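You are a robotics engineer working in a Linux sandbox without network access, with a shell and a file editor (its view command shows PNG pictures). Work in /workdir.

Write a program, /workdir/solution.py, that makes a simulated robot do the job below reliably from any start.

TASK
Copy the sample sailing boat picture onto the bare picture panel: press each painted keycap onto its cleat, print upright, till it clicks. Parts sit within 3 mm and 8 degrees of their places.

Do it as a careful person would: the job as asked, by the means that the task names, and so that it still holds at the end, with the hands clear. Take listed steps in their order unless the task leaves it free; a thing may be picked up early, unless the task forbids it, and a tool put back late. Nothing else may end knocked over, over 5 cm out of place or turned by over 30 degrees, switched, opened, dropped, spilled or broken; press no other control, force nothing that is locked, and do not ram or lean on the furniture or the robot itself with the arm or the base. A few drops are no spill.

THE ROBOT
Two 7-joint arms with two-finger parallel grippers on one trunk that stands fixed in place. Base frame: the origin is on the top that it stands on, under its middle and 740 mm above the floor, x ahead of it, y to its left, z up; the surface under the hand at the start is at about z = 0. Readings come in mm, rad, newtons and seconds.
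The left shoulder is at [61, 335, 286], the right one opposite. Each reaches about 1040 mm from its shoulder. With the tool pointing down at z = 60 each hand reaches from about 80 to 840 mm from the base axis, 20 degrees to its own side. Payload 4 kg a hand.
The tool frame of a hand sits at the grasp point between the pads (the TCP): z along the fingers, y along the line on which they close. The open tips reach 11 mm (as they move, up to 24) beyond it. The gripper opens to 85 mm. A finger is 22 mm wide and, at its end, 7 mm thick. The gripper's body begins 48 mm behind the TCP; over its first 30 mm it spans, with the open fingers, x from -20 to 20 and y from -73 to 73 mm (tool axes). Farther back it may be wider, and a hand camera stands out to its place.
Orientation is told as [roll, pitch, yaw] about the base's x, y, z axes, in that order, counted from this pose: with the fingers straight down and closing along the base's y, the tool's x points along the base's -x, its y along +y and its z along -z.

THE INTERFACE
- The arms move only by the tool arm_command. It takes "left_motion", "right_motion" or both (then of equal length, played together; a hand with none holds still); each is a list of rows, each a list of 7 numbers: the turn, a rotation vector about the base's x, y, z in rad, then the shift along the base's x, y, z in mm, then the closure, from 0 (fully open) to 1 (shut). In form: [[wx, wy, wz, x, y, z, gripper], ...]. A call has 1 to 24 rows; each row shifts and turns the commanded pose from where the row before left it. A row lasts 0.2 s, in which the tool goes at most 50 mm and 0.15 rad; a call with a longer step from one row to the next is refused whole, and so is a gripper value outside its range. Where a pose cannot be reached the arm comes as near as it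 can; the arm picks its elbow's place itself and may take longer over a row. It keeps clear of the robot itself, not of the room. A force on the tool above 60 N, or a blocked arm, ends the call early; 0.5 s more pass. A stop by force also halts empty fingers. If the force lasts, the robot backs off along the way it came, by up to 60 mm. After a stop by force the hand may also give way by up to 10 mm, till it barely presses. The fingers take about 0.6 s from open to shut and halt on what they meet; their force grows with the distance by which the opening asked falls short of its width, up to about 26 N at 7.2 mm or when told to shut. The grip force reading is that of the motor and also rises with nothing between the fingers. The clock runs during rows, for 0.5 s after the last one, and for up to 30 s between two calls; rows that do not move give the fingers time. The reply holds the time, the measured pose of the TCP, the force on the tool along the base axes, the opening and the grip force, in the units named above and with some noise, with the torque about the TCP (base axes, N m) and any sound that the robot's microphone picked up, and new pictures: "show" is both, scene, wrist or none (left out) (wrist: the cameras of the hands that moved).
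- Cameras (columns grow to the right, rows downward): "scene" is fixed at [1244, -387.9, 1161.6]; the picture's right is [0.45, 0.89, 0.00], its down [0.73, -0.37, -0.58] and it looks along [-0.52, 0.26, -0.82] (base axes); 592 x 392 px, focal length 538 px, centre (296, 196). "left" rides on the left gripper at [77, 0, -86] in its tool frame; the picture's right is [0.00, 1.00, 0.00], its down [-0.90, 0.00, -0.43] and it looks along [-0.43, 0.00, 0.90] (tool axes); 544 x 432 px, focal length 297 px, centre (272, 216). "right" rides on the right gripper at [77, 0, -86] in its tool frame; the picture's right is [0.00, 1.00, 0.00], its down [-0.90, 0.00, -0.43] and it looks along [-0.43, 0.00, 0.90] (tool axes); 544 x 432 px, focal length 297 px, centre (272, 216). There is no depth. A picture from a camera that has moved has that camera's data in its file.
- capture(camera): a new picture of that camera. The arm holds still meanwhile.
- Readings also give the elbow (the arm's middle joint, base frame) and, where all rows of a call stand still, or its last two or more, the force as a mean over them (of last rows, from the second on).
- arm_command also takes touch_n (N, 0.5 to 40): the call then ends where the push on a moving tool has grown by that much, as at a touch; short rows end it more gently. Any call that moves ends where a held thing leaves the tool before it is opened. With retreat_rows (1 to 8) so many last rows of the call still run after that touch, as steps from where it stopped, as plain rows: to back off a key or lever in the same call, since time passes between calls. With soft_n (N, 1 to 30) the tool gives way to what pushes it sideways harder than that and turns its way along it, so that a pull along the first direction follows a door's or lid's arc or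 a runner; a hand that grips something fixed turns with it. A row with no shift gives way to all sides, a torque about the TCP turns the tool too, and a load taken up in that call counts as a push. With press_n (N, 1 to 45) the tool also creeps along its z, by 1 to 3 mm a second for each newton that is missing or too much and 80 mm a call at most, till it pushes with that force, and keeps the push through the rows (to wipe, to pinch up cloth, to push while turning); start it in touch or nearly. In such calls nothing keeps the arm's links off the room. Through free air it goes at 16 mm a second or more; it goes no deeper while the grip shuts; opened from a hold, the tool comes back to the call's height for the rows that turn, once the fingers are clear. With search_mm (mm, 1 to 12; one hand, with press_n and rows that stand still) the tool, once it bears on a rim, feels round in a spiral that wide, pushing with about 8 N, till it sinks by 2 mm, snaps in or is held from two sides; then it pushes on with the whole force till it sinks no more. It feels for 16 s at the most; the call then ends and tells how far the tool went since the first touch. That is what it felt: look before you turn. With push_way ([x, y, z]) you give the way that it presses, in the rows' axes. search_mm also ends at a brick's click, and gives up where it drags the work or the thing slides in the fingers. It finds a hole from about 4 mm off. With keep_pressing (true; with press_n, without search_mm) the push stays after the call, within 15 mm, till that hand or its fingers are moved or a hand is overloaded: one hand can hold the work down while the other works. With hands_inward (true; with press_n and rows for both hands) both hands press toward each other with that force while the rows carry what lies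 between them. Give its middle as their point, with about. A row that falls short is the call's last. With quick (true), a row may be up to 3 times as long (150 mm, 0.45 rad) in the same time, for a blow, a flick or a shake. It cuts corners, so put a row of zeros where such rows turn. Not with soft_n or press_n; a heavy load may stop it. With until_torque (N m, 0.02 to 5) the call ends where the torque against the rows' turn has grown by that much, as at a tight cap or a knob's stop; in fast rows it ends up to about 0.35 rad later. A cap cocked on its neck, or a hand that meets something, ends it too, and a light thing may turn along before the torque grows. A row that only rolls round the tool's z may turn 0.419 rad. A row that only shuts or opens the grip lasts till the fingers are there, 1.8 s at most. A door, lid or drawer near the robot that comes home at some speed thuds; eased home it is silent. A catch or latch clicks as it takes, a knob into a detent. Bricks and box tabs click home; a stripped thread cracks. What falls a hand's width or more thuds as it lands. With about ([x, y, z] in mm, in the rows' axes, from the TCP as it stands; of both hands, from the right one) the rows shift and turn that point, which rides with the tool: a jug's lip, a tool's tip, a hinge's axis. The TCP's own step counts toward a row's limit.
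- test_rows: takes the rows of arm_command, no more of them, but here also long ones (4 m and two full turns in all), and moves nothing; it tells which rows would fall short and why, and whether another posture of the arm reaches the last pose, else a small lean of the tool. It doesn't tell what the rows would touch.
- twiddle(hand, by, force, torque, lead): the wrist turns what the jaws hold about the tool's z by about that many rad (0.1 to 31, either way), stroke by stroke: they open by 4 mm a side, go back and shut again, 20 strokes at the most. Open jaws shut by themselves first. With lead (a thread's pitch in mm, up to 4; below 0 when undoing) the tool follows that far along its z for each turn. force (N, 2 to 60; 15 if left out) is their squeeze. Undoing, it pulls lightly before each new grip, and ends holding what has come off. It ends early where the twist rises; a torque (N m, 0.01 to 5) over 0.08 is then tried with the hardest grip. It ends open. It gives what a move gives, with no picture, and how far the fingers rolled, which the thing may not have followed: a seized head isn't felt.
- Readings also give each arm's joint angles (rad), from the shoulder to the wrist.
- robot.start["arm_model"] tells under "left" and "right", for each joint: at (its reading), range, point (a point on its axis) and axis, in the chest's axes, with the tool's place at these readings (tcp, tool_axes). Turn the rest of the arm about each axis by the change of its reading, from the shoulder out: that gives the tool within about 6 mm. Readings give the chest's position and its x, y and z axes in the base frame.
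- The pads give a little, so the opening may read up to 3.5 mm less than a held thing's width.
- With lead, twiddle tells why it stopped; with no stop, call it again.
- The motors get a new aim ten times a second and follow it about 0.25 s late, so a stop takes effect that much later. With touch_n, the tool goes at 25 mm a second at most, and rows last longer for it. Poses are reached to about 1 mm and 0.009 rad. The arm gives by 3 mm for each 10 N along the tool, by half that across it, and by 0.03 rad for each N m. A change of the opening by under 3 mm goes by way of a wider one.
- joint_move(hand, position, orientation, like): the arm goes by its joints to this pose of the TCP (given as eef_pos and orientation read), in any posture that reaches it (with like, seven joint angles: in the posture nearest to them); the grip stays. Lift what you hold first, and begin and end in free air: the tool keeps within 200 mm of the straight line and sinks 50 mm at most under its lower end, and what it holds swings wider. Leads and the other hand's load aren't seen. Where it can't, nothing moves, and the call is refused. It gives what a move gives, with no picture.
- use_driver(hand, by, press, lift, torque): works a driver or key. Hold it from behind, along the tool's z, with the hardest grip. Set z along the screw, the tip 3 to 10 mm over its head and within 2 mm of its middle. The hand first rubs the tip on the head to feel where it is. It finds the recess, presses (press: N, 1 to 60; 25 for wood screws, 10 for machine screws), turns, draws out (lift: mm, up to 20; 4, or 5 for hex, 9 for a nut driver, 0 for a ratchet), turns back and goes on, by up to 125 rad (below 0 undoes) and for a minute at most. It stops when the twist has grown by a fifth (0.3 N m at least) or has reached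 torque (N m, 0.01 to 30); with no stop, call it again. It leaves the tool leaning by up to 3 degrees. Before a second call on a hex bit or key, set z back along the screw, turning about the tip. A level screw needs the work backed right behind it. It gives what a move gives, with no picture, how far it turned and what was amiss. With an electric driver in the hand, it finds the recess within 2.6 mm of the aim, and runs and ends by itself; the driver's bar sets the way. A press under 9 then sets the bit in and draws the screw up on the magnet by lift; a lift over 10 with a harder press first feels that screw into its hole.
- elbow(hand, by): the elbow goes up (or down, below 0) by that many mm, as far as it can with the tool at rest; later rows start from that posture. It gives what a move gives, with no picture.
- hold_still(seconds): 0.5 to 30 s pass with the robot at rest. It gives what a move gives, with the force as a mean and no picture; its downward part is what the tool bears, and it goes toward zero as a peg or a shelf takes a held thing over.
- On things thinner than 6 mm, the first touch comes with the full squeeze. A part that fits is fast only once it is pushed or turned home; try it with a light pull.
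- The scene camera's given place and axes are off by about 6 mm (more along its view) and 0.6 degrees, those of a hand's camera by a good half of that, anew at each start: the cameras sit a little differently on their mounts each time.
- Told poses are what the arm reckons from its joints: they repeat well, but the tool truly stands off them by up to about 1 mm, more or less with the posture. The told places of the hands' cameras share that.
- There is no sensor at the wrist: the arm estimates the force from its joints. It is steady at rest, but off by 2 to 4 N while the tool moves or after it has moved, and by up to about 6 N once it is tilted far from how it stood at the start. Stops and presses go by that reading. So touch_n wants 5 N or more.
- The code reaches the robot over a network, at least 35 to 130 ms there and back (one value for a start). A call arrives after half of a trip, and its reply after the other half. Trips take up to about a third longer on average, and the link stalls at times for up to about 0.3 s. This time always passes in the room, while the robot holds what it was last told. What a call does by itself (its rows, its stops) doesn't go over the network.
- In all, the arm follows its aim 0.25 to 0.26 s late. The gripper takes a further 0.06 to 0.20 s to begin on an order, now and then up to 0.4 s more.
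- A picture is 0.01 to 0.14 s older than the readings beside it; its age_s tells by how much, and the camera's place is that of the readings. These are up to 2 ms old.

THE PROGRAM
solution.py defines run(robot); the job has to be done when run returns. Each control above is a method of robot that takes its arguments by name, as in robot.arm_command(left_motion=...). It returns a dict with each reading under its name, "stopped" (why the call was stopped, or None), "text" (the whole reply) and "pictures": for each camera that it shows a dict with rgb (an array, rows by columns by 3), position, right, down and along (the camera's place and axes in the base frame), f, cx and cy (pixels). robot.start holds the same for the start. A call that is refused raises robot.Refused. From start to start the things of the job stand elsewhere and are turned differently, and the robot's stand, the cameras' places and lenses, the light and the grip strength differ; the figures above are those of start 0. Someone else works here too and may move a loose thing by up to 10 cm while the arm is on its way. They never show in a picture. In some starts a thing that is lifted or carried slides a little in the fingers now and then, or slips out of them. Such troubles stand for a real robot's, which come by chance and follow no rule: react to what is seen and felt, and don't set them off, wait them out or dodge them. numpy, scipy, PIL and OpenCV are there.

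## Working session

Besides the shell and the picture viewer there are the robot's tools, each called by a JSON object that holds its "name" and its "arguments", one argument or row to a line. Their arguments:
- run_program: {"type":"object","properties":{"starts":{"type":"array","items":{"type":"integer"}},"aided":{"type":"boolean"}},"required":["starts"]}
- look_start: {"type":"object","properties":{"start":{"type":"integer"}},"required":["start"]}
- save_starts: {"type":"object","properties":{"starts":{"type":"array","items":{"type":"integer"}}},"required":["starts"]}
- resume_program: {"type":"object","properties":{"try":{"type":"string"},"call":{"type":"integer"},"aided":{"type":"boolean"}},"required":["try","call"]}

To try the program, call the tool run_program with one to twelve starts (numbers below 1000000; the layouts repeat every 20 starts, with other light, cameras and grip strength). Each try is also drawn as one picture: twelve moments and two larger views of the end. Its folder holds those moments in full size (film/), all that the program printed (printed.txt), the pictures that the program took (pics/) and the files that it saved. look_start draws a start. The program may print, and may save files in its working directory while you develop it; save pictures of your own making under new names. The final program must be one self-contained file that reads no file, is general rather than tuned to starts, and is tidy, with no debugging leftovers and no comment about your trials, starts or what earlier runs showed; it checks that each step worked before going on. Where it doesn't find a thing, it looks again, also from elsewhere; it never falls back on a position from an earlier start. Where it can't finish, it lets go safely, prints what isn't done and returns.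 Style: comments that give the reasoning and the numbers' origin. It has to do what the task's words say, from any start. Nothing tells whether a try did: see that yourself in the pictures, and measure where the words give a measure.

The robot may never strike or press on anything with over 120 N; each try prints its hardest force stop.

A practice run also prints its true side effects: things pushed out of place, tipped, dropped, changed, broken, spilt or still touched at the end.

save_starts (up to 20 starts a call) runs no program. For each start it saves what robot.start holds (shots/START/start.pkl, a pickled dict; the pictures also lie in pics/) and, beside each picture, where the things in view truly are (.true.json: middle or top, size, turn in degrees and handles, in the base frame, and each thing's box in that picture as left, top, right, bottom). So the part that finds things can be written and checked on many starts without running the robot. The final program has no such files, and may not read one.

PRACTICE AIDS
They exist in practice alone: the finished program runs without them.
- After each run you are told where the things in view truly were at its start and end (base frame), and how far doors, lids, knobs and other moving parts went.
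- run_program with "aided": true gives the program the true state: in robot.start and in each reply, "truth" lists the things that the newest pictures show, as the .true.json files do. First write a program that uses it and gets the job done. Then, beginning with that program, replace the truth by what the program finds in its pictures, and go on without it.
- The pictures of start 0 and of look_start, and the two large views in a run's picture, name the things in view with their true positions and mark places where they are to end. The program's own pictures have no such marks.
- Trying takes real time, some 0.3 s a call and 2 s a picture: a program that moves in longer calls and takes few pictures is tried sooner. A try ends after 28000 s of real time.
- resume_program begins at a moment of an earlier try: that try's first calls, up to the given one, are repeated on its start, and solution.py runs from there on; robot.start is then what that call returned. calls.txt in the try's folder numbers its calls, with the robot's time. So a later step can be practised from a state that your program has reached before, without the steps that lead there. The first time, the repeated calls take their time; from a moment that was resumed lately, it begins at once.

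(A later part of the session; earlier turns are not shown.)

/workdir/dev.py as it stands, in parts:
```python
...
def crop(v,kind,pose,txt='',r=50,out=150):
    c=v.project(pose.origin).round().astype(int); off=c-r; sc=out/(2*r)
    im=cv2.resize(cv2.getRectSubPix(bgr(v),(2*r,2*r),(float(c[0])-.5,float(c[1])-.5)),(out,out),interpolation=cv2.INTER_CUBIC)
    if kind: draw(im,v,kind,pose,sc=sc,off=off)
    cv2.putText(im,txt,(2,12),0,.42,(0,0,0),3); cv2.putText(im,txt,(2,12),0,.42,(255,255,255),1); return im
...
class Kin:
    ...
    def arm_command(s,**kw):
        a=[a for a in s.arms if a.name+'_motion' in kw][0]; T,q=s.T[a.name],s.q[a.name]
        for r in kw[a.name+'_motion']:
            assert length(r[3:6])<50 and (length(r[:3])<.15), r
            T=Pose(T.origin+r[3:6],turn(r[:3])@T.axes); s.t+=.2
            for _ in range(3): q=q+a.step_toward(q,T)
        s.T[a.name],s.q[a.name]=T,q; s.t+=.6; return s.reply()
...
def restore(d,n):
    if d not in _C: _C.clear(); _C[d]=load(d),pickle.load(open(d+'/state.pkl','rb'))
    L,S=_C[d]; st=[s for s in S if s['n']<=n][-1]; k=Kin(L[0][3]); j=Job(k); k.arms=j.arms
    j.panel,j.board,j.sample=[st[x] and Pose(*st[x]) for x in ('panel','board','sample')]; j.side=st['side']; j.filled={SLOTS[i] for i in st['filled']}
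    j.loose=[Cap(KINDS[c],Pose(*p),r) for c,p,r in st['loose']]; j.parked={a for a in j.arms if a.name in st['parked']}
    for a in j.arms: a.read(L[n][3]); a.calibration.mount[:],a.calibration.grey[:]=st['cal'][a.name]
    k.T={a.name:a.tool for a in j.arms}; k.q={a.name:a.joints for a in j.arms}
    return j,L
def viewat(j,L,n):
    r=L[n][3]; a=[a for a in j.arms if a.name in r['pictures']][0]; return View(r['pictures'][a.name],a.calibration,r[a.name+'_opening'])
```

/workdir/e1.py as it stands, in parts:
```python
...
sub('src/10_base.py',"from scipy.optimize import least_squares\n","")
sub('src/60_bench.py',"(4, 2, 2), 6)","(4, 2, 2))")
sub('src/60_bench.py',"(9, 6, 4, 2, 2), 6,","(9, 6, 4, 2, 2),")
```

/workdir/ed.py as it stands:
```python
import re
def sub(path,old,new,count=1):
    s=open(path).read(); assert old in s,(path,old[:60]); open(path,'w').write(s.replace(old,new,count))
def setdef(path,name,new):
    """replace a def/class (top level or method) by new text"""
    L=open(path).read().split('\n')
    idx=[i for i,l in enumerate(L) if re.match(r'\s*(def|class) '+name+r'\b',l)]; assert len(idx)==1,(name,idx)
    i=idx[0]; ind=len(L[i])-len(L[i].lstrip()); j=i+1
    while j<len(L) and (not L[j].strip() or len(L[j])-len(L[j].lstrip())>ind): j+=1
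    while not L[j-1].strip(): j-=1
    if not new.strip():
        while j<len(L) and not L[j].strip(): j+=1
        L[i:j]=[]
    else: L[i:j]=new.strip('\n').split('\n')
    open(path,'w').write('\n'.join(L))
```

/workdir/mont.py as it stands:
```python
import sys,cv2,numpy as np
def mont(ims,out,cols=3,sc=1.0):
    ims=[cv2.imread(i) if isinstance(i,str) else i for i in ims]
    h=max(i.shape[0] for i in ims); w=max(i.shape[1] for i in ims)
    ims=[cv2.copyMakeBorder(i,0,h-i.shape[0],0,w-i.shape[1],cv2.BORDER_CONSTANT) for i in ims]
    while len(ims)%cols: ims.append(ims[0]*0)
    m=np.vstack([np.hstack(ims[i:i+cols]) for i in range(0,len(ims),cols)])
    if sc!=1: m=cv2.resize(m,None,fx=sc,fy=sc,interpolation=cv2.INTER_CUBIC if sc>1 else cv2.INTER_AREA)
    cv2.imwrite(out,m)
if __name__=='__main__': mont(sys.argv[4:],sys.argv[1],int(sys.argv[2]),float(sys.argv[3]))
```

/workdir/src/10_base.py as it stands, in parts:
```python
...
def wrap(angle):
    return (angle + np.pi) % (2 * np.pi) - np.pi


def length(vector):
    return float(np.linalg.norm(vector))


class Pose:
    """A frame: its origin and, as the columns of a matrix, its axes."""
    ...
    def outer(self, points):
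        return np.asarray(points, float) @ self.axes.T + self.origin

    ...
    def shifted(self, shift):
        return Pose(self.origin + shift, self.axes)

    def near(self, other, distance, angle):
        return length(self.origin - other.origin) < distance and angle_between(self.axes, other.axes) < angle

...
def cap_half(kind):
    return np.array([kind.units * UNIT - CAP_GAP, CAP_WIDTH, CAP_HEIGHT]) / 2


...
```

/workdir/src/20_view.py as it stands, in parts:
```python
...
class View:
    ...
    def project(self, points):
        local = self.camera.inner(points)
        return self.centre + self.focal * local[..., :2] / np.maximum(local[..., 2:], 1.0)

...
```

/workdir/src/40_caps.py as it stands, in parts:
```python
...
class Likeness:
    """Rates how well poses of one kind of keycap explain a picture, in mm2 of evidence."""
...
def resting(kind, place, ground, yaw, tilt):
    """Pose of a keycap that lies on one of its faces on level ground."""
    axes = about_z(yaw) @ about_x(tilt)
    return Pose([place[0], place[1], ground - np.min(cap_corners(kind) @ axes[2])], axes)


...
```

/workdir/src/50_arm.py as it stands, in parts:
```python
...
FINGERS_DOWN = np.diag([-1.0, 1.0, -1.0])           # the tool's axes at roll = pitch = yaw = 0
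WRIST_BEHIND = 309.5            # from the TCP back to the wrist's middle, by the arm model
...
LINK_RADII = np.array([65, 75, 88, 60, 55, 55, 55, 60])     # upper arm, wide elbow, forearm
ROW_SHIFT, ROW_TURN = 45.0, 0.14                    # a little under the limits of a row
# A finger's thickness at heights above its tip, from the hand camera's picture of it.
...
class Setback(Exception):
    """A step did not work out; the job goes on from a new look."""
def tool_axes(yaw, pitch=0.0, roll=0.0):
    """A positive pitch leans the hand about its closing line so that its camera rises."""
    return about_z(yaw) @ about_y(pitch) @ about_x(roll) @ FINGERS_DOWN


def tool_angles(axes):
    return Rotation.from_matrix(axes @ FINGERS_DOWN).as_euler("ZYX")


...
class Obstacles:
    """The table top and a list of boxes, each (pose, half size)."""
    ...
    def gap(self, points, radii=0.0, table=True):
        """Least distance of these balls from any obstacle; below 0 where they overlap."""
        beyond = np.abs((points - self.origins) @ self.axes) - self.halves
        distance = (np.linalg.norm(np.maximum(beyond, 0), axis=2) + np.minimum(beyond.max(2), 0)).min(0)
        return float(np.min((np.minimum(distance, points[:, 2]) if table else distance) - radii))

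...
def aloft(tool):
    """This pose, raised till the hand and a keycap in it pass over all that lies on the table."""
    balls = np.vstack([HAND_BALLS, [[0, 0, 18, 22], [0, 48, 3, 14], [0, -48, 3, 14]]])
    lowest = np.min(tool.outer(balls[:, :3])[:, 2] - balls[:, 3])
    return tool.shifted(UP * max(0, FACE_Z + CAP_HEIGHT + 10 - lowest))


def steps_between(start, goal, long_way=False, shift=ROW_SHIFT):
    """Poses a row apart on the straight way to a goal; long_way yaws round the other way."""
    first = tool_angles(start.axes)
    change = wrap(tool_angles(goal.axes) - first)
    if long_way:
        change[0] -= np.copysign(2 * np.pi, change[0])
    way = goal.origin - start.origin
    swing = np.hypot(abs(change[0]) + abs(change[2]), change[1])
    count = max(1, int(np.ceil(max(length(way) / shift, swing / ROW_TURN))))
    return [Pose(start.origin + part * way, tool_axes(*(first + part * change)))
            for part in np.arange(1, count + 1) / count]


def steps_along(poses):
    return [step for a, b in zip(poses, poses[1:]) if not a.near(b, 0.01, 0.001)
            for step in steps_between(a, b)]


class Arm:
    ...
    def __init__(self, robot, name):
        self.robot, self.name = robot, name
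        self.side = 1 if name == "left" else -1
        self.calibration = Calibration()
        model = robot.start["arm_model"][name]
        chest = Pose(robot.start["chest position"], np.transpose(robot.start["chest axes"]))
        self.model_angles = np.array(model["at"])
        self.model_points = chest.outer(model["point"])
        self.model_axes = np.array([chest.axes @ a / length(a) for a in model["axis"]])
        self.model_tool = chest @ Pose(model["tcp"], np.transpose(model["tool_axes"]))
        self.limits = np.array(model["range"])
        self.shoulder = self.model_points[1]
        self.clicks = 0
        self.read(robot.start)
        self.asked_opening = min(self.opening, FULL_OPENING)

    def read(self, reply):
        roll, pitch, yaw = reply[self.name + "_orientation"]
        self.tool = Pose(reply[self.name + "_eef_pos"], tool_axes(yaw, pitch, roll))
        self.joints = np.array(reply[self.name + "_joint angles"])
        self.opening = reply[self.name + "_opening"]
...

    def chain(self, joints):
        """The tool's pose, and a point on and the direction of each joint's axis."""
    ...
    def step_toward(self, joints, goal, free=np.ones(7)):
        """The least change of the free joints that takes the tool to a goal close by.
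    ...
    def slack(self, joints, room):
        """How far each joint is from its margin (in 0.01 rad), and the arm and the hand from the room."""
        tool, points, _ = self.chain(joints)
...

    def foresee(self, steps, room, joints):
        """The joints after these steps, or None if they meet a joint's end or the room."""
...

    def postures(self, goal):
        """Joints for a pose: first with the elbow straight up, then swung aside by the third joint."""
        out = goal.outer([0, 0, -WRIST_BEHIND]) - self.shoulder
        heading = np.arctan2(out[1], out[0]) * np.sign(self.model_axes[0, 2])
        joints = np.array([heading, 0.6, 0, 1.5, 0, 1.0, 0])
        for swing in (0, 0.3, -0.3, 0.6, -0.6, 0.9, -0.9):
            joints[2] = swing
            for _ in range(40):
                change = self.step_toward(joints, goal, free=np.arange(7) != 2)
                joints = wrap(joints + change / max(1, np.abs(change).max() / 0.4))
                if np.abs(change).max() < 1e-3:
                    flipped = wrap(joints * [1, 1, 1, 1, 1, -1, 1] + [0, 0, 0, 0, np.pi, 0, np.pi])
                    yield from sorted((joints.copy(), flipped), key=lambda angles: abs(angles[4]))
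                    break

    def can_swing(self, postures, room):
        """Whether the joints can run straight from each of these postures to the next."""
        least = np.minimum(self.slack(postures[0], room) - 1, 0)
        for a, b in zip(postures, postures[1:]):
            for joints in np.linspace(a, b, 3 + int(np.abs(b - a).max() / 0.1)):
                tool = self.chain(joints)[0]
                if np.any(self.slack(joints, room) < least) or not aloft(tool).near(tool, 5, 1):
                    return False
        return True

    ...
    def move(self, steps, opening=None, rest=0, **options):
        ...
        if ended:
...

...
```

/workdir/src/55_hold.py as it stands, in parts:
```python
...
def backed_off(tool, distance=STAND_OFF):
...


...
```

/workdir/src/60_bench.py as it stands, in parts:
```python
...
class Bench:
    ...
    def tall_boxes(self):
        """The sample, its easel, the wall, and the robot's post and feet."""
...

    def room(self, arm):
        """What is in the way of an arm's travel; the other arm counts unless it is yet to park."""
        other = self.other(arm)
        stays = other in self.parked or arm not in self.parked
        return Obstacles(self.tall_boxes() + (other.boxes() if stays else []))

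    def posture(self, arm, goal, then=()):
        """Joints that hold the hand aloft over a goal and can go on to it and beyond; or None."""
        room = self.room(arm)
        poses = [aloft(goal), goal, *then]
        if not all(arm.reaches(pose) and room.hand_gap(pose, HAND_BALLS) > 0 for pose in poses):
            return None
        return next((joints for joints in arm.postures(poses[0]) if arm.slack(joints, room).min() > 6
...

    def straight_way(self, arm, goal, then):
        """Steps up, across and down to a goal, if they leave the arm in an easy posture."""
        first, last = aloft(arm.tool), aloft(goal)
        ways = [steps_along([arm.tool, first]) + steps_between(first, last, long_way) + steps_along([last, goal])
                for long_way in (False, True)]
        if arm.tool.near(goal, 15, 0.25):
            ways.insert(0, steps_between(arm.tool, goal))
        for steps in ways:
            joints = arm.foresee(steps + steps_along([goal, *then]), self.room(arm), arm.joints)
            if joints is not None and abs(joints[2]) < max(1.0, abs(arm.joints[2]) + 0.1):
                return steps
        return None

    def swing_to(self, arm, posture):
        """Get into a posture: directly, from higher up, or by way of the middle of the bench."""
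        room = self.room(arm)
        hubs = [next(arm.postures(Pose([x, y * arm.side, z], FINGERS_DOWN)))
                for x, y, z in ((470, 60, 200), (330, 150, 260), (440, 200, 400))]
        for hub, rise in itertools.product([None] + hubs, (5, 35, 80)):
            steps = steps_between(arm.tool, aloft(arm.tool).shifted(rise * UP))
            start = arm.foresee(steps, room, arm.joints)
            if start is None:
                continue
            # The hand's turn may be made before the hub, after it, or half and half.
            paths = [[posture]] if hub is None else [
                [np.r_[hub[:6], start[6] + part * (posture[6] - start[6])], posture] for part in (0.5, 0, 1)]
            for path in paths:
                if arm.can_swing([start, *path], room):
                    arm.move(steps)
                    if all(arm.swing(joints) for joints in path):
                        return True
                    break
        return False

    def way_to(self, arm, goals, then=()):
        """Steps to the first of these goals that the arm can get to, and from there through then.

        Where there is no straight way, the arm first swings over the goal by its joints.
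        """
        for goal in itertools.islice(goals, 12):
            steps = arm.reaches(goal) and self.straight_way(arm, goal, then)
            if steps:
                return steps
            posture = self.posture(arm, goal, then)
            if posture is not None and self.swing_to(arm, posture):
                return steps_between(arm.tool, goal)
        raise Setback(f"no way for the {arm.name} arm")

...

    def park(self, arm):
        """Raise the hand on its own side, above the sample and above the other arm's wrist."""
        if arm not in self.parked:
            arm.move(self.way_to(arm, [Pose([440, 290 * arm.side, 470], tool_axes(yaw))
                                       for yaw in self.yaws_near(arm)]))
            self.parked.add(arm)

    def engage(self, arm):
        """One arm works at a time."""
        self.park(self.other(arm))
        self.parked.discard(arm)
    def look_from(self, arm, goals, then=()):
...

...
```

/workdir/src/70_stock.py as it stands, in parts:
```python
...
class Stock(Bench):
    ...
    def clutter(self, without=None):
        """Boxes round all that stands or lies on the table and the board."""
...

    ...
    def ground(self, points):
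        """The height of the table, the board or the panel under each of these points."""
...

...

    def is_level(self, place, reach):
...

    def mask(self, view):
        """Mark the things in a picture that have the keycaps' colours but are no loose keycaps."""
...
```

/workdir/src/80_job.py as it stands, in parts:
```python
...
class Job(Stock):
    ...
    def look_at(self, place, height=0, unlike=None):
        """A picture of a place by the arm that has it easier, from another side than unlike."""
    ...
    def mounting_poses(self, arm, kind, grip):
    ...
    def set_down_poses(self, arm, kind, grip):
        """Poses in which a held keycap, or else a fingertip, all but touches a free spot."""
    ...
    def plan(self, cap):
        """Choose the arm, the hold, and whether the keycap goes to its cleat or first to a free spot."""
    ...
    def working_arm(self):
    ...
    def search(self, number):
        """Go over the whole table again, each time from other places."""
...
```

View /workdir/m.png

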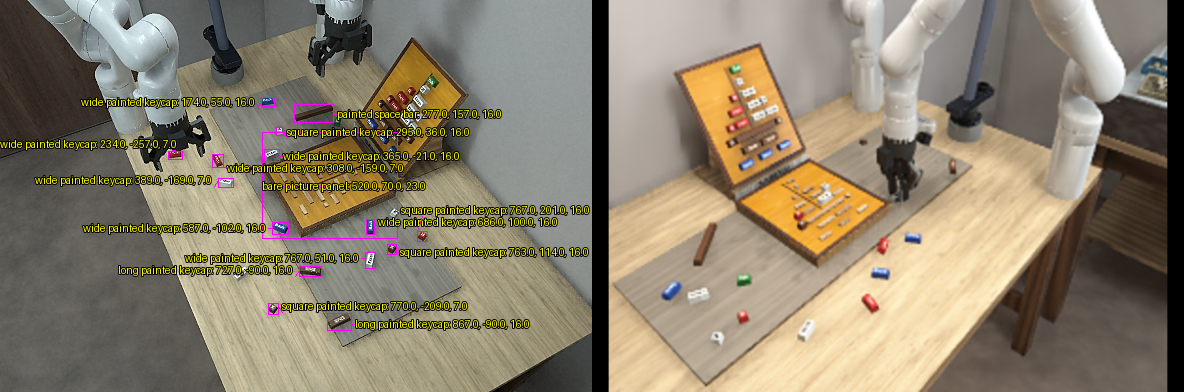

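```bash
cd /workdir && python - <<'E'
from ed import *
A='src/50_arm.py'; B='src/60_bench.py'
sub(A,'''        self.limits = np.array(model["range"])
''','''        self.limits = np.array(model["range"])
        # The wrist stays bent downward: straight it is singular, and flipped the camera nears the forearm.
        self.limits[4], self.limits[5, 0] = (-1.5, 1.5), 0.15
''')
setdef(A,'postures','''
    def postures(self, goal):
        """Joints for a pose: first with the elbow straight up, then swung aside by the third joint."""
        out = goal.outer([0, 0, -WRIST_BEHIND]) - self.shoulder
        heading = np.arctan2(out[1], out[0]) * np.sign(self.model_axes[0, 2])
        joints = np.array([heading, 0.6, 0, 1.5, 0, 1.0, 0])
        for swing in (0, 0.3, -0.3, 0.6, -0.6, 0.9, -0.9):
            joints[2] = swing
            for _ in range(40):
                change = self.step_toward(joints, goal, free=np.arange(7) != 2)
                joints = wrap(joints + change / max(1, np.abs(change).max() / 0.4))
                if np.abs(change).max() < 1e-3:
                    yield joints.copy()
                    break

    def arc(self, postures):
        """Postures close together on the joints' straight way from each of these to the next."""
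        return [joints for a, b in zip(postures, postures[1:])
                for joints in np.linspace(a, b, 2 + int(length((b - a) * JOINT_SWEEP) / ROW_TURN))[1:]]
''')
sub(A,'''ROW_SHIFT, ROW_TURN''','''JOINT_SWEEP = np.array([2.5, 2, 1, 1.5, 1, 1, 1.05])        # about how fast each joint uses up a row
ROW_SHIFT, ROW_TURN''')
setdef(A,'can_swing','''
    def can_swing(self, postures, room):
        """Whether the joints can run straight through these postures with the hand aloft."""
        least = np.minimum(self.slack(postures[0], room) - 1, 0)
        return all(np.all(self.slack(joints, room) >= least) and aloft(tool).near(tool, 5, 1)
                   for joints in self.arc(postures) for tool in self.chain(joints)[:1])
''')
setdef(A,'boxes','''
    def boxes(self, joints):
        """The arm and its hand as obstacles to the other arm."""
        tool, points, _ = self.chain(joints)
        boxes = [(tool @ Pose([0, 0, -160]), [105, 105, 185])]
        for a, b in ((points[1], points[3]), (points[3], points[5])):
            along = Rotation.align_vectors([b - a], [UP])[0].as_matrix()
            boxes.append((Pose((a + b) / 2, along), [55, 55, length(b - a) / 2 + 45]))
        return boxes
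''')
setdef(B,'room','''
    def room(self, arm):
        """What is in the way of an arm's travel; before a parked arm sets out, the other one parks."""
        other = self.other(arm)
        joints = self.parking(other) if arm in self.parked and other not in self.parked else other.joints
        return Obstacles(self.tall_boxes() + other.boxes(joints))

    @staticmethod
    def parking(arm):
        """Upper arm upright and hand pointing ahead, high over the sample and the other arm's wrist."""
        return np.array([0.1 * arm.side, 0.1, 0, 1.25, 0, 0.85, np.clip(arm.joints[6], -2.6, 2.6)])
''')
setdef(B,'straight_way','''
    def routes(self, arm, posture):
        """Postures that lead to this one: none, or one over the middle of the bench."""
        yield [posture]
        for x, y, z in ((470, 60, 200), (330, 150, 260), (440, 200, 400), (420, -60, 150)):
            hub = next(arm.postures(Pose([x, y * arm.side, z], FINGERS_DOWN)))
            for part in (0.5, 0, 1):        # the hand turns half and half, after the hub, or before it
                yield [np.r_[hub[:6], arm.joints[6] + part * (posture[6] - arm.joints[6])], posture]

    def is_easy(self, arm, steps, then=()):
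        """Whether the arm can follow these steps and poses, and its elbow does not drift far aside."""
        joints = arm.foresee(steps + steps_along([steps[-1], *then]), self.room(arm), arm.joints)
        return joints is not None and abs(joints[2]) < max(1.0, abs(arm.joints[2]) + 0.1)

    def straight_way(self, arm, goal, then):
        """Steps up, across and down to a goal, or None."""
        if arm.tool.near(goal, 15, 0.25):
            steps = steps_between(arm.tool, goal)
        else:
            steps = steps_along([arm.tool, aloft(arm.tool), aloft(goal), goal])
        return steps if self.is_easy(arm, steps, then) else None

    def curved_way(self, arm, posture, goal, then=()):
        """Steps to a goal through a posture over it, or None.

        Rows along the joints' own way come first. They leave the elbow to the robot; where that
        will not do, the arm goes to the posture by its joints at once, and the steps start there.
        """
        for route in self.routes(arm, posture):
            curve = [aloft(arm.chain(joints)[0]) for joints in arm.arc([arm.joints, *route])]
            steps = steps_along([arm.tool, aloft(arm.tool), *curve, goal])
            if self.is_easy(arm, steps, then):
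                return steps
        return steps_between(arm.tool, goal) if self.swing_to(arm, posture) else None
''')
setdef(B,'swing_to','''
    def swing_to(self, arm, posture):
        """Get into a posture by the joints, if need be from higher up; tells if that worked."""
        room, height = self.room(arm), aloft(arm.tool).origin[2]
        for route, rise in itertools.product(self.routes(arm, posture), (5, 35, 80)):
            steps = steps_between(arm.tool, arm.tool.shifted(max(height + rise - arm.tool.origin[2], 0) * UP))
            start = arm.foresee(steps, room, arm.joints)
            if start is not None and arm.can_swing([start, *route], room):
                arm.move(steps)
                if all(arm.swing(joints) for joints in route):
                    return True
        return False
''')
setdef(B,'way_to','''
    def way_to(self, arm, goals, then=()):
        """Steps to the first of these goals that the arm can get to, and from there through then."""
        for goal in itertools.islice(filter(arm.reaches, goals), 40):
            steps = self.straight_way(arm, goal, then)
            if not steps and (posture := self.posture(arm, goal, then)) is not None:
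                steps = self.curved_way(arm, posture, goal, then)
            if steps:
                return steps
        raise Setback(f"no way for the {arm.name} arm")
''')
setdef(B,'park','''
    def park(self, arm):
        if arm not in self.parked:
            posture = self.parking(arm)
            steps = self.curved_way(arm, posture, arm.chain(posture)[0])
            if not steps:
                raise Setback(f"no way to park the {arm.name} arm")
            arm.move(steps)
            self.parked.add(arm)
''')
setdef(A,'steps_between','''
def steps_between(start, goal, shift=ROW_SHIFT):
    """Poses a row apart on the straight way to a goal."""
    first = tool_angles(start.axes)
    change = wrap(tool_angles(goal.axes) - first)
    way = goal.origin - start.origin
    swing = np.hypot(abs(change[0]) + abs(change[2]), change[1])
    count = max(1, int(np.ceil(max(length(way) / shift, swing / ROW_TURN))))
    return [Pose(start.origin + part * way, tool_axes(*(first + part * change)))
            for part in np.arange(1, count + 1) / count]
''')
E
cat > t18.py <<'E'
# routing stress test on the kinematic stand-in
exec(open('dev.py').read())
d,n,seed,N=sys.argv[1],int(sys.argv[2]),int(sys.argv[3]),int(sys.argv[4])
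j,L=restore(d,n); rnd=np.random.default_rng(seed); j.loose=[]; j.filled=set(); fails=0; t0=time.time(); odd=float(sys.argv[5])
for it in range(N):
    while 1:
        kind=KINDS[rnd.integers(9)]; p=np.array([rnd.uniform(160,880),j.side*rnd.uniform(-265,215),0]); tilt=RESTING_TILTS[rnd.choice(3,p=[1-odd,odd*.7,odd*.3])]
        if kind==SPACE and len(sys.argv)<7: tilt=0
        c=Cap(kind,resting(kind,p,j.ground(p),rnd.uniform(-3.2,3.2),tilt),.8); j.loose=[]
        if Obstacles(j.clutter()).gap(c.pose.outer(Likeness(kind).skin),table=False)>18 and j.is_level(p,cap_half(kind)[0]): break
    j.loose=[c]; st='look'
    try:
        v=j.look_at(c.pose.origin); st='look2'
        if it%2: j.look_at(c.pose.origin,unlike=v)
        st='plan'; arm,h,direct=j.plan(c); st='ready'
        j.look_from(arm,[backed_off(h.tool)],[h.tool,aloft(h.tool)]); arm.move(steps_along([arm.tool,h.tool,h.tool.shifted(10*UP)])); j.loose=[]
        if direct:
            st='mount'; arm.move(j.way_to(arm,[q.shifted(25*UP) for q in j.mounting_poses(arm,kind,h.grip)]))
        else:
            st='set'; arm.move(j.way_to(arm,(q.shifted(12*UP) for q in j.set_down_poses(arm,kind,h.grip)))); st='look3'; j.look_at(arm.tool.outer(h.grip.origin))
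    except Setback as e:
        fails+=1; a=j.working_arm(); print(it,st,e,kind.name,p.round(),round(np.degrees(c.pose.yaw)),round(np.degrees(tilt)),a.name,a.tool.origin.round(),a.joints.round(1),flush=True)
print('fails',fails,'of',N,'swings',j.robot.swings,'sim %.0f s a cap'%(j.robot.t/N),'cpu %.1f'%((time.time()-t0)/N))
E
export OMP_NUM_THREADS=1; (timeout 550 python t18.py runs/011_start3 40 0 200 0.25 > o0.txt 2>&1 &  timeout 550 python t18.py runs/011_start8 40 1 200 0.25 > o1.txt 2>&1; wait); cat o0.txt o1.txt
```

```text
fails 0 of 200 swings 66 sim 21 s a cap cpu 0.7
0 look no way to park the right arm white Enter [844. 196.   0.] -69 180 right [583. -56.  84.] [ 0.3  0.9 -0.4  1.2  0.4  1.1 -0.7]
3 ready no way to park the right arm blue Back [774. -20.   0.] 125 0 right [758.  -9.  85.] [ 0.6  1.2  0.7  0.7 -0.7  1.2 -1.8]
4 look no way to park the right arm brown X [ 219. -146.    0.] 138 100 right [758.  -9.  85.] [ 0.6  1.2  0.7  0.7 -0.7  1.2 -1.8]
6 look no way to park the right arm brown space bar [754. 186.   0.] -67 0 right [285.  64. 100.] [ 0.7  0.7 -0.6  1.8  0.5  0.8 -2. ]
8 look no way to park the right arm red Caps [463. 214.   0.] -44 0 right [586.  32.  84.] [ 0.4  1.1 -0.6  1.   0.6  1.2 -0.9]
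11 look no way to park the right arm brown X [683.  90.   0.] -49 0 right [ 509. -171.   84.] [ 0.3  0.7  0.   1.7 -0.   0.8  2.8]
15 look no way to park the right arm white W [837. 168.   0.] 95 180 right [583. -55.  84.] [ 0.5  0.9  0.   1.2 -0.   1.   2.7]
17 look no way to park the right arm white Enter [479. 165.   0.] -177 100 right [315.  70. 100.] [ 0.6  0.7 -0.6  1.7  0.5  0.9  1.1]
22 look no way to park the right arm blue Back [845. 191.   0.] -131 0 right [475. -84.  84.] [ 0.   0.9 -0.9  1.7  0.8  1.   2. ]
23 look no way to park the right arm red Caps [359. 201.   0.] -119 0 right [475. -84.  84.] [ 0.   0.9 -0.9  1.7  0.8  1.   2. ]
29 look no way to park the right arm blue Back [653. 190.   0.] -176 0 right [475. -84.  84.] [ 0.4  0.7 -0.3  1.7  0.2  0.8 -0.7]
31 look no way to park the right arm green Tab [388. 255.   0.] -161 100 right [599. -26.  84.] [ 0.2  1.1 -0.9  1.1  0.8  1.3  2.2]
32 look no way to park the right arm red R [ 227. -197.    0.] -59 100 right [599. -26.  84.] [ 0.2  1.1 -0.9  1.1  0.8  1.3  2.2]
33 look no way to park the right arm brown Shift [ 219. -180.    0.] -141 0 right [599. -26.  84.] [ 0.2  1.1 -0.9  1.1  0.8  1.3  2.2]
34 ready no way to park the right arm brown Shift [495. 221.   0.] 43 0 right [500. 198.  82.] [ 0.5  1.1 -0.8  1.1  0.8  1.   1.3]
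35 look no way to park the right arm brown Shift [ 183. -123.    0.] 152 100 right [500. 198.  82.] [ 0.5  1.1 -0.8  1.1  0.8  1.   1.3]
36 look no way to park the right arm blue Back [659. 186.   0.] -159 0 right [500. 198.  82.] [ 0.5  1.1 -0.8  1.1  0.8  1.   1.3]
39 look no way to park the right arm green Tab [312. 199.   0.] 178 180 right [ 509. -171.   84.] [ 0.8  0.8  0.7  1.7 -0.6  0.9  0.2]
46 look no way to park the right arm white Enter [ 197. -132.    0.] 155 100 right [293.  58. 102.] [ 0.5  0.7 -0.8  1.8  0.6  0.9  1.7]
47 look no way to park the right arm red R [638. 188.   0.] -22 0 right [293.  58. 102.] [ 0.5  0.7 -0.8  1.8  0.6  0.9  1.7]
48 look no way to park the right arm red Caps [865. 170.   0.] -42 0 right [293.  58. 102.] [ 0.5  0.7 -0.8  1.8  0.6  0.9  1.7]
49 look no way to park the right arm brown space bar [340. 217.   0.] 51 0 right [293.  58. 102.] [ 0.5  0.7 -0.8  1.8  0.6  0.9  1.7]
52 look no way to park the right arm brown Shift [861. 183.   0.] -169 0 right [282.  84.  99.] [ 0.7  0.7 -0.7  1.7  0.6  0.9 -1.8]
54 ready no way to park the right arm red Caps [544. 189.   0.] -29 0 right [515. 177.  82.] [ 1.1  1.   0.7  1.2 -0.7  0.9 -0.4]
56 look no way to park the right arm white Enter [302. 215.   0.] -133 0 right [582.  32.  85.] [0.8 0.8 0.2 1.4 0.1 0.6 2.3]
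57 look no way to park the right arm red R [573. 202.   0.] 21 0 right [582.  32.  85.] [0.8 0.8 0.2 1.4 0.1 0.6 2.3]
58 look no way to park the right arm brown space bar [819. 190.   0.] -69 0 right [582.  32.  85.] [0.8 0.8 0.2 1.4 0.1 0.6 2.3]
59 look no way to park the right arm red R [679.  76.   0.] 170 0 right [582.  32.  85.] [0.8 0.8 0.2 1.4 0.1 0.6 2.3]
63 look no way to park the right arm blue Back [351. 255.   0.] 103 0 right [190. 140.  91.] [ 1.1  0.7 -0.4  1.7  0.3  0.8 -0.6]
64 look no way to park the right arm blue Back [796. 165.   0.] 102 0 right [190. 140.  91.] [ 1.1  0.7 -0.4  1.7  0.3  0.8 -0.6]
65 look no way to park the right arm blue Back [789. 200.   0.] 64 100 right [190. 140.  91.] [ 1.1  0.7 -0.4  1.7  0.3  0.8 -0.6]
66 look no way to park the right arm green Tab [464. 253.   0.] 91 0 right [190. 140.  91.] [ 1.1  0.7 -0.4  1.7  0.3  0.8 -0.6]
68 look no way to park the right arm white W [685. 202.   0.] 163 0 right [586.  32.  84.] [ 0.3  1.1 -0.9  1.   0.8  1.3  2.1]
74 look no way to park the right arm white Enter [518. 166.   0.] 136 0 right [560.   3.  85.] [ 0.4  1.2 -0.3  0.6  0.1  1.6 -0.6]
75 look no way to park the right arm green Tab [870.  78.   0.] -117 0 right [560.   3.  85.] [ 0.4  1.2 -0.3  0.6  0.1  1.6 -0.6]
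76 look no way to park the right arm red R [437. 151.   0.] 99 0 right [560.   3.  85.] [ 0.4  1.2 -0.3  0.6  0.1  1.6 -0.6]
77 look no way to park the right arm brown X [323. 187.   0.] -153 0 right [560.   3.  85.] [ 0.4  1.2 -0.3  0.6  0.1  1.6 -0.6]
82 look no way to park the right arm brown Shift [746. 161.   0.] -147 0 right [595. -26.  88.] [ 0.4  0.8 -0.4  1.5  0.8  0.7  2. ]
84 look no way to park the right arm green Tab [672. 169.   0.] 117 0 right [316.  73. 102.] [ 1.2  0.6  0.4  1.7 -0.3  0.8  2. ]
85 look no way to park the right arm red R [832. 187.   0.] 101 100 right [316.  73. 102.] [ 1.2  0.6  0.4  1.7 -0.3  0.8  2. ]
87 look no way to park the right arm brown space bar [678. 201.   0.] -52 0 right [583. -55.  84.] [ 0.9  1.   1.   1.3 -0.9  1.3  0.1]
90 look no way to park the right arm brown X [365. 156.   0.] 75 100 right [217. 148.  93.] [ 1.3  0.7  0.   1.6 -0.   0.8  1.5]
92 look no way to park the right arm green Tab [678. 248.   0.] -167 0 right [ 509. -171.   84.] [-0.   0.8 -0.6  1.7  0.5  0.9  2.3]
93 look no way to park the right arm white Enter [692.  88.   0.] -41 0 right [ 509. -171.   84.] [-0.   0.8 -0.6  1.7  0.5  0.9  2.3]
94 mount no way for the right arm brown space bar [281. 229.   0.] 135 0 right [279. 231.  38.] [ 1.2  1.  -0.2  1.1  0.4  1.2  0.9]
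95 look no way to park the right arm white Enter [703. 228.   0.] 92 0 right [279. 231.  38.] [ 1.2  1.  -0.2  1.1  0.4  1.2  0.9]
96 ready no way to park the right arm white Enter [ 293. -132.    0.] -61 100 right [ 306. -145.   87.] [ 0.4  0.4 -0.4  2.3  0.3  0.5  1.4]
97 look no way to park the right arm red Caps [405. 212.   0.] -143 0 right [ 306. -145.   87.] [ 0.4  0.4 -0.4  2.3  0.3  0.5  1.4]
98 look no way to park the right arm white Enter [702. 197.   0.] 117 0 right [ 306. -145.   87.] [ 0.4  0.4 -0.4  2.3  0.3  0.5  1.4]
103 look no way to park the right arm green Tab [446. 164.   0.] 80 0 right [595. -26.  85.] [ 0.3  0.9 -0.6  1.5  1.   0.8 -1.3]
104 look no way to park the right arm red R [364. 213.   0.] -58 0 right [595. -26.  85.] [ 0.3  0.9 -0.6  1.5  1.   0.8 -1.3]
106 look no way to park the right arm blue Back [661. 202.   0.] 57 0 right [586.  32.  84.] [ 0.8  1.   0.4  1.  -0.4  1.2 -0.4]
109 look no way to park the right arm green Tab [781.  87.   0.] 129 0 right [589.  32.  84.] [ 0.5  1.2 -0.3  0.6  0.2  1.5  2.5]
111 look no way to park the right arm brown space bar [425. 257.   0.] -166 0 right [583. -55.  84.] [ 0.7  0.9  0.5  1.3 -0.5  1.1 -0.2]
112 look no way to park the right arm brown Shift [336. 161.   0.] -137 0 right [583. -55.  84.] [ 0.7  0.9  0.5  1.3 -0.5  1.1 -0.2]
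113 look no way to park the right arm white Enter [380. 246.   0.] -95 100 right [583. -55.  84.] [ 0.7  0.9  0.5  1.3 -0.5  1.1 -0.2]
114 look no way to park the right arm red R [634. 210.   0.] 174 0 right [583. -55.  84.] [ 0.7  0.9  0.5  1.3 -0.5  1.1 -0.2]
117 look no way to park the right arm green Tab [620. 154.   0.] -112 180 right [554. -55.  84.] [ 0.8  0.9  0.6  1.4 -0.5  1.1 -0.1]
124 look no way to park the right arm brown X [845. 165.   0.] 154 0 right [529. -26.  84.] [ 0.3  0.9 -0.6  1.4  0.5  1.  -0.9]
125 look no way to park the right arm blue Back [343. 156.   0.] 148 180 right [529. -26.  84.] [ 0.3  0.9 -0.6  1.4  0.5  1.  -0.9]
128 ready no way to park the right arm brown X [342.  -2.   0.] -78 100 right [324.  -2.  87.] [ 0.5  0.6 -0.6  1.9  0.5  0.8 -1.4]
132 look no way to park the right arm brown X [ 216. -146.    0.] -107 0 right [311.  94. 101.] [ 0.8  0.7 -0.5  1.6  0.4  0.9  2.7]
135 mount no way for the right arm red R [184. 243.   0.] 21 0 right [187. 244.  38.] [ 1.1  1.1 -0.4  1.1  0.2  1.1 -1. ]
137 look no way to park the right arm brown X [632. 245.   0.] -115 0 right [468. -84.  88.] [ 0.6  0.6 -0.1  2.   0.8  0.4  1.7]
139 look no way to park the right arm red R [748. 131.   0.] 90 0 right [307.  63.  99.] [ 0.9  0.6 -0.1  1.7  0.1  0.8  0.9]
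141 look no way to park the right arm green Tab [700. 202.   0.] -25 0 right [554. -55.  84.] [ 0.7  0.8  0.4  1.4 -0.3  1.  -0.3]
142 look no way to park the right arm green Tab [595. 213.   0.] 72 0 right [554. -55.  84.] [ 0.7  0.8  0.4  1.4 -0.3  1.  -0.3]
146 look no way to park the right arm brown X [731. 240.   0.] 44 0 right [318.  81.  98.] [ 0.7  0.7 -0.4  1.7  0.4  0.9  1.9]
148 mount no way for the right arm blue Back [266. 233.   0.] 155 0 right [266. 233.  38.] [ 1.1  1.  -0.3  1.2  0.3  1.   1.3]
149 mount no way for the right arm green Tab [175. 246.   0.] 27 0 right [178. 247.  38.] [ 1.1  1.1 -0.6  1.1  0.4  1.2  2.1]
150 look no way for the right arm brown X [815. -31.   0.] -56 0 right [178. 247.  38.] [ 1.1  1.1 -0.6  1.1  0.4  1.2  2.1]
151 look no way for the right arm white W [ 862. -145.    0.] -146 0 right [178. 247.  38.] [ 1.1  1.1 -0.6  1.1  0.4  1.2  2.1]
154 look no way to park the right arm white W [701. 168.   0.] -133 0 right [599. -26.  84.] [ 0.7  1.   0.4  1.1 -0.3  1.1 -0.3]
155 look no way to park the right arm green Tab [728. 169.   0.] 51 0 right [599. -26.  84.] [ 0.7  1.   0.4  1.1 -0.3  1.1 -0.3]
156 look no way to park the right arm green Tab [392. 156.   0.] -10 0 right [599. -26.  84.] [ 0.7  1.   0.4  1.1 -0.3  1.1 -0.3]
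159 look no way to park the right arm blue Back [841. 192.   0.] 67 0 right [318.  84.  98.] [ 0.6  0.8 -0.7  1.6  0.6  0.9  1.9]
160 ready no way to park the right arm blue Back [726.   5.   0.] 120 0 right [728.   1.  88.] [ 0.3  1.2 -0.6  0.8  0.7  1.1  2.6]
161 ready no way for the right arm white W [179. 192.   0.] 134 0 right [175. 210.  76.] [ 0.9  1.  -1.   1.4  0.9  1.2  3. ]
163 look no way to park the right arm white Enter [497. 187.   0.] -27 100 right [529. -26.  84.] [ 0.5  0.8 -0.2  1.4  0.2  1.  -0.7]
167 look no way to park the right arm green Tab [ 186. -188.    0.] -45 100 right [283.  87. 100.] [ 1.   0.6 -0.1  1.7  0.1  0.8 -1.6]
169 look no way to park the right arm green Tab [417. 162.   0.] 86 0 right [527. -26.  84.] [ 0.6  0.7 -0.1  1.6  0.3  0.7 -0.9]
170 look no way to park the right arm brown Shift [402. 265.   0.] -77 0 right [527. -26.  84.] [ 0.6  0.7 -0.1  1.6  0.3  0.7 -0.9]
172 mount no way for the right arm red R [226. 231.   0.] 47 0 right [226. 231.  38.] [ 1.3  0.9  0.   1.3 -0.   0.9  2.7]
175 look no way to park the right arm green Tab [409. 209.   0.] -162 0 right [533. -26.  85.] [ 0.5  1.   0.   0.9 -0.2  1.5 -0.4]
177 look no way to park the right arm blue Back [576. 225.   0.] 20 0 right [504. -55.  84.] [ 0.1  0.9 -0.8  1.5  0.7  1.   2.1]
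178 look no way to park the right arm white W [ 182. -106.    0.] -74 0 right [504. -55.  84.] [ 0.1  0.9 -0.8  1.5  0.7  1.   2.1]
180 ready no way for the right arm red Caps [339.   9.   0.] -157 100 right [357.   9.  87.] [ 0.4  0.7 -0.7  1.8  0.6  0.9  1.7]
182 look no way to park the right arm white W [687. 237.   0.] 45 0 right [293.  97. 102.] [ 0.7  0.7 -0.6  1.6  0.5  0.9 -2.7]
183 look no way to park the right arm white Enter [738. 159.   0.] -95 0 right [293.  97. 102.] [ 0.7  0.7 -0.6  1.6  0.5  0.9 -2.7]
184 look no way to park the right arm brown Shift [710. 144.   0.] -179 0 right [293.  97. 102.] [ 0.7  0.7 -0.6  1.6  0.5  0.9 -2.7]
186 look no way to park the right arm blue Back [847.  72.   0.] -35 100 right [583. -55.  84.] [ 0.1  1.  -0.9  1.2  0.8  1.2 -1. ]
189 look no way to park the right arm red R [857.  67.   0.] 104 0 right [556.   3.  84.] [ 0.8  0.9  0.5  1.2 -0.5  1.1 -0.3]
190 look no way to park the right arm white W [337. 200.   0.] 65 0 right [556.   3.  84.] [ 0.8  0.9  0.5  1.2 -0.5  1.1 -0.3]
192 look no way to park the right arm red R [675. 225.   0.] -172 0 right [188. 169.  92.] [ 1.1  0.8 -0.4  1.5  0.3  0.9 -2.4]
194 look no way to park the right arm brown X [488. 261.   0.] -137 0 right [475. -84.  84.] [ 0.5  0.7  0.   1.7 -0.   0.8  2.6]
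195 look no way to park the right arm white W [ 164. -117.    0.] -157 100 right [475. -84.  84.] [ 0.5  0.7  0.   1.7 -0.   0.8  2.6]
198 look no way to park the right arm brown Shift [328. 258.   0.] -101 0 right [283.  87.  98.] [ 0.6  0.8 -0.7  1.7  0.6  0.9 -2. ]
fails 97 of 200 swings 52 sim 12 s a cap cpu 1.0
```

```bash
cd /workdir && python - <<'E'
from ed import *
sub('src/60_bench.py','np.array([0.1 * arm.side, 0.1, 0,','np.array([0.1, 0.1, 0,')
sub('t18.py','for it in range(N):','j.parked=set(); [j.park(a) for a in sorted(j.arms,key=lambda a:-a.tool.origin[2])]\nfor it in range(N):')
E
export OMP_NUM_THREADS=1; (timeout 550 python t18.py runs/011_start1 40 2 400 0.3 > o0.txt 2>&1 &  timeout 550 python t18.py runs/011_start8 40 1 400 0.3 > o1.txt 2>&1; wait); tail -n 8 o0.txt o1.txt
```

```text
==> o0.txt <==
fails 0 of 400 swings 129 sim 22 s a cap cpu 0.6

==> o1.txt <==
178 ready no way for the left arm white W [ 182. -106.    0.] -74 100 left [ 200. -106.   87.] [ 1.1  0.6 -0.2  1.8  0.2  0.8  1.7]
212 ready no way for the left arm red Caps [ 202. -111.    0.] -69 100 left [ 218. -104.   87.] [ 0.8  0.8 -0.7  1.7  0.6  0.9  1. ]
fails 2 of 400 swings 146 sim 21 s a cap cpu 0.6
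```

```bash
cd /workdir && grep -h -A1 "snap" runs/011*/trace.txt | grep -o "feel [0-9]*N" | sort | uniq -c; grep -h -A1 "press_home  snap" runs/011*/trace.txt | grep feel; grep -h "SETBACK" runs/011*/trace.txt | cut -c14- | sed 's/^ *//' | sort | uniq -c | sort -rn; grep -h -B8 "did not click\|does not go onto" runs/011_start{1,7,8,15}/trace.txt | grep "feel\|SETB\|fit_held" | cut -c1-130; cat > solution.py <<'E'
def run(robot):
    s = robot.start
    h = min(("left", "right"), key=lambda h: s[h + "_eef_pos"][2])
    def go(rows, **k):
        r = robot.arm_command(**{h + "_motion": rows}, **k)
        print(r["clock"], r[h + "_eef_pos"], r[h + "_opening"], r[h + "_contact_force"], r.get("heard"), r["stopped"], [(t["foot_top_z"], t["tilt"]) for t in r.get("truth", [])[:1]])
    for z in (3, 3, 3, 3, 3, 3, 3):
        go([[0, 0, 0, 0, 0, z, 1], [0] * 6 + [1]], show="scene")
E
```

```text
     72 feel 26N
     13 feel 35N
     23 feel 8N
 264.2 #101 feel 35N True left [465.8  57.   67.7] F [-0.2  1.3  4.1] open 0.0
1109.7 #490 feel 35N True left [534.2 147.3  67.7] F [-1.2  2.4  4.9] open 0.0
 241.8 #95 feel 35N True left [473.5  51.2  68.2] F [-0.2 -0.8  1.1] open 0.0
     24 ETBACK in study the white W is not where it was seen
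     19 ETBACK in set_down no way for the left arm
      7 ETBACK in mount the white W does not sit in the fingers as it should
      2 TBACK in confirm the red R did not click
      2 ETBACK in study no way for the left arm
      2 ETBACK in mount the white Enter does not sit in the fingers as it should
      2 ETBACK in mount no way for the left arm
      1 TBACK in mount the white W does not sit in the fingers as it should
      1 ETBACK in swing the left arm stopped: stopped (left hand): the held thing left the tool; the commanded pose is now the measured one
      1 ETBACK in study the brown X is not where it was seen
      1 ETBACK in study no way to take the brown space bar
      1 ETBACK in recover no way for the right arm
      1 ETBACK in recover no way for the left arm
      1 ETBACK in mount the red R does not go onto its cleat
      1 ETBACK in mount the left arm stopped: stopped in row 14 (left hand): the held thing left the tool; the commanded pose is now the measured one
      1 ETBACK in confirm the white W did not click
      1 ETBACK in confirm the brown space bar is not seen in its place
      1 ETBACK in confirm the brown space bar did not click
      1 ETBACK in confirm the brown X is not seen in its place
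      1 ETBACK in advance no way for the right arm
      1 ETBACK in advance no way for the left arm
 205.1 #80 fit_held [-2.7  0.  21.3] zx 11.4 -> ([-3.   0.  21.5] zx 8.0, 0.82)
 208.5 #82 feel 8N True left [473.1  51.7  60.4] F [ 1.2 -0.9  2.8] open 16.8
 210.8 #83 feel 26N True left [473.1  51.9  58.5] F [-0.3  0.8  3.6] open 16.8
 213.7 #84 feel 35N True left [473.5  51.8  57.8] F [0.3 4.5 3.9] open 17.2
 218.1 #87 SETBACK in confirm the red R did not click
 378.3 #137 fit_held [ 0.6  0.  21.2] zx 0.0 -> ([-0.1  0.  21.2] zx 0.2, 0.69)
 382.7 #140 feel 8N True right [ 534.6 -113.8   64. ] F [ 0.2 -0.3  1.6] open 15.1
 388.7 #145 feel 8N True right [ 533.9 -114.    64.3] F [2.8 0.3 2. ] open 15.1
 392.3 #148 feel 8N True right [ 534.5 -113.9   65.1] F [-3.1 -1.6 -0.5] open 15.1
 396.3 #151 feel 8N True right [ 534.  -114.5   64.2] F [0.3 1.1 1.6] open 15.1
 401.3 #155 feel 8N True right [ 534.2 -114.1   64.4] F [-1.  -1.9  1. ] open 15.1
 405.7 #159 feel 8N True right [ 530.1 -114.    68.6] F [ 0.3 -2.1  0.8] open 15.1
 412.2 #165 feel 8N True right [ 538.3 -113.8   68.5] F [ 0.8 -0.5 -0.5] open 15.1
 413.1 #166 SETBACK in mount the red R does not go onto its cleat
```

{"name": "resume_program", "arguments": {
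  "try": "011_start8",
  "call": 267,
  "aided": true
}}

```text
start 8: the program ran to its end; ended at 685 s after 7 calls; force stops 0; side effects: boat key5 is still touched; picture: runs/018_start8/film.png
truly, at the start (base frame, mm): bare picture panel middle [530.0, -70.0, 23.0], turned -180.0 degrees; wide painted keycap middle [570.0, 169.0, 7.0], turned 120.0 degrees; wide painted keycap middle [867.0, -99.0, 16.0], turned 22.0 degrees; wide painted keycap middle [448.0, 158.0, 7.0], turned -59.0 degrees; long painted keycap middle [203.0, -110.0, 16.0], turned -48.0 degrees; long painted keycap middle [178.0, 79.0, 16.0], turned -143.0 degrees; painted space bar middle [754.0, -162.0, 16.0], turned -139.0 degrees; square painted keycap middle [242.0, -178.0, 16.0], turned -7.0 degrees; square painted keycap middle [298.0, 208.0, 7.0], turned 162.0 degrees; wide painted keycap middle [841.0, -49.0, 16.0], turned 156.0 degrees; wide painted keycap middle [367.0, 50.0, 16.0], turned -8.0 degrees; wide painted keycap middle [637.0, 203.0, 7.0], turned 75.0 degrees; square painted keycap middle [382.0, -105.0, 16.0], turned 147.0 degrees; wide painted keycap middle [756.0, 156.0, 7.0], turned 18.0 degrees; square painted keycap middle [871.0, 57.0, 16.0], turned -147.0 degrees; wide painted keycap middle [511.0, 126.0, 11.0], turned 29.0 degrees
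truly, at the end (base frame, mm): bare picture panel middle [529.0, -71.0, 23.0], turned -180.0 degrees; wide painted keycap middle [528.0, 31.0, 38.0], turned -179.0 degrees; wide painted keycap middle [867.0, -99.0, 16.0], turned 22.0 degrees; wide painted keycap middle [585.0, 31.0, 38.0], turned -179.0 degrees; long painted keycap middle [555.0, 2.0, 38.0], turned -179.0 degrees; long painted keycap middle [502.0, 1.0, 38.0], turned -180.0 degrees; painted space bar middle [529.0, -27.0, 58.0], turned 0.0 degrees; square painted keycap middle [459.0, -28.0, 38.0], turned -180.0 degrees; square painted keycap middle [599.0, -27.0, 38.0], turned -180.0 degrees; wide painted keycap middle [841.0, -49.0, 16.0], turned 156.0 degrees; wide painted keycap middle [465.0, -57.0, 38.0], turned -179.0 degrees; wide painted keycap middle [554.0, -56.0, 38.0], turned -180.0 degrees; square painted keycap middle [583.0, -56.0, 38.0], turned -180.0 degrees; wide painted keycap middle [505.0, -86.0, 38.0], turned -180.0 degrees; square painted keycap middle [871.0, 57.0, 16.0], turned -147.0 degrees; wide painted keycap middle [554.0, -85.0, 38.0], turned -179.0 degrees
679.0 [529.9, -27.4, 62.5] 16.3 [0.3, 1.0, 0.6] pop None [([9.0, 37.0], 0)]
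680.0 [530.1, -27.5, 65.5] 16.3 [0.5, 0.3, 0.3] None None [([9.0, 37.0], 0)]
681.1 [529.9, -27.4, 68.3] 16.3 [0.3, 0.4, 0.1] None None [([9.0, 37.0], 0)]
682.1 [529.8, -27.4, 71.5] 16.3 [0.4, 0.7, 0.3] None None [([9.0, 37.0], 0)]
683.1 [529.8, -27.4, 74.2] 16.3 [-0.2, 0.6, 0.1] None None [([9.0, 37.0], 0)]
684.2 [530.3, -27.2, 77.4] 16.3 [0.1, 0.0, -1.0] None None [([9.0, 37.0], 0)]
685.2 [530.6, -27.2, 80.4] 16.3 [-0.7, 0.1, 0.3] None None [([9.0, 37.0], 0)]
```

```bash
cd /workdir; grep -n -B3 "is not where" runs/011_start0/trace.txt | cut -c1-150 | sed -n '1,22p'; cat > t19.py <<'E'
exec(open('dev.py').read())
import re
d='runs/011_start0'; ns=[int(m.group(1)) for l in open(d+'/trace.txt') for m in [re.search(r'#(\d+) SETBACK in study the white W is not',l)] if m]
ims=[]
for n in ns[:24:4]:
    j,L=restore(d,n-1); print(n,[(c.kind.name,c.pose.origin.round(),round(c.rating,2)) for c in j.loose if c.kind==KEY_W])
    v=viewat(j,L,n); j.mask(v); c=min([c for c in j.loose if c.kind==KEY_W],key=lambda c:length(v.project(c.pose.origin)-[272,180]))
    ims.append(crop(v,c.kind,c.pose,str(n),r=90,out=200))
    k=max(i for i in range(n) if L[i][3].get('pictures')); ims.append(crop(viewat(j,L,k),None,c.pose,str(k),r=60,out=200))
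mont(ims,'m.png',6)
E
python t19.py
```

```text
371- 950.6 #395 SETBACK in confirm the white W did not click
372- 953.5 #397 recover right [516.8 137.  181.7] F [ 1.  -0.4 -0.9] open 84.7 [-150.7    0.2    0.1]
373- 955.0 #398 identify 1 None
374: 955.0 #398 SETBACK in study the white W is not where it was seen
375- 957.8 #400 recover right [503.5 130.9 182.6] F [-0.8  0.3  0.8] open 84.7 [-150.8   -0.2   -0.1]
376- 959.5 #401 identify 1 None
377: 959.5 #401 SETBACK in study the white W is not where it was seen
378- 962.1 #403 recover right [502.8 129.9 182. ] F [1.1 1.2 0.5] open 84.7 [-150.8    0.1   -0.2]
379- 963.8 #404 identify 1 None
380: 963.8 #404 SETBACK in study the white W is not where it was seen
381- 966.3 #406 recover right [503.3 129.2 182. ] F [0.7 0.7 3.2] open 84.7 [-150.8    0.2    0.3]
382- 968.0 #407 identify 1 None
383: 968.0 #407 SETBACK in study the white W is not where it was seen
384- 970.5 #409 recover right [502.4 130.2 181.7] F [ 1.4 -0.4  0.9] open 84.7 [-150.8    0.     0. ]
385- 972.2 #410 identify 1 None
386: 972.2 #410 SETBACK in study the white W is not where it was seen
387- 975.0 #412 recover right [503.7 129.9 181.9] F [ 1.9 -0.6 -0.1] open 84.7 [-150.8    0.     0. ]
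388- 976.6 #413 identify 1 None
389: 976.6 #413 SETBACK in study the white W is not where it was seen
390- 979.2 #415 recover right [503.4 129.7 181.8] F [ 0.5  0.4 -0.7] open 84.7 [-150.8    0.     0. ]
391- 980.9 #416 identify 1 None
392: 980.9 #416 SETBACK in study the white W is not where it was seen
398 [('white W', array([535., 147.,  38.]), 0.46)]
410 [('white W', array([535., 147.,  38.]), 0.47)]
422 [('white W', array([535., 147.,  38.]), 0.43)]
434 [('white W', array([535., 147.,  38.]), 0.49)]
446 [('white W', array([535., 147.,  38.]), 0.47)]
458 [('white W', array([535., 148.,  38.]), 0.45)]
```

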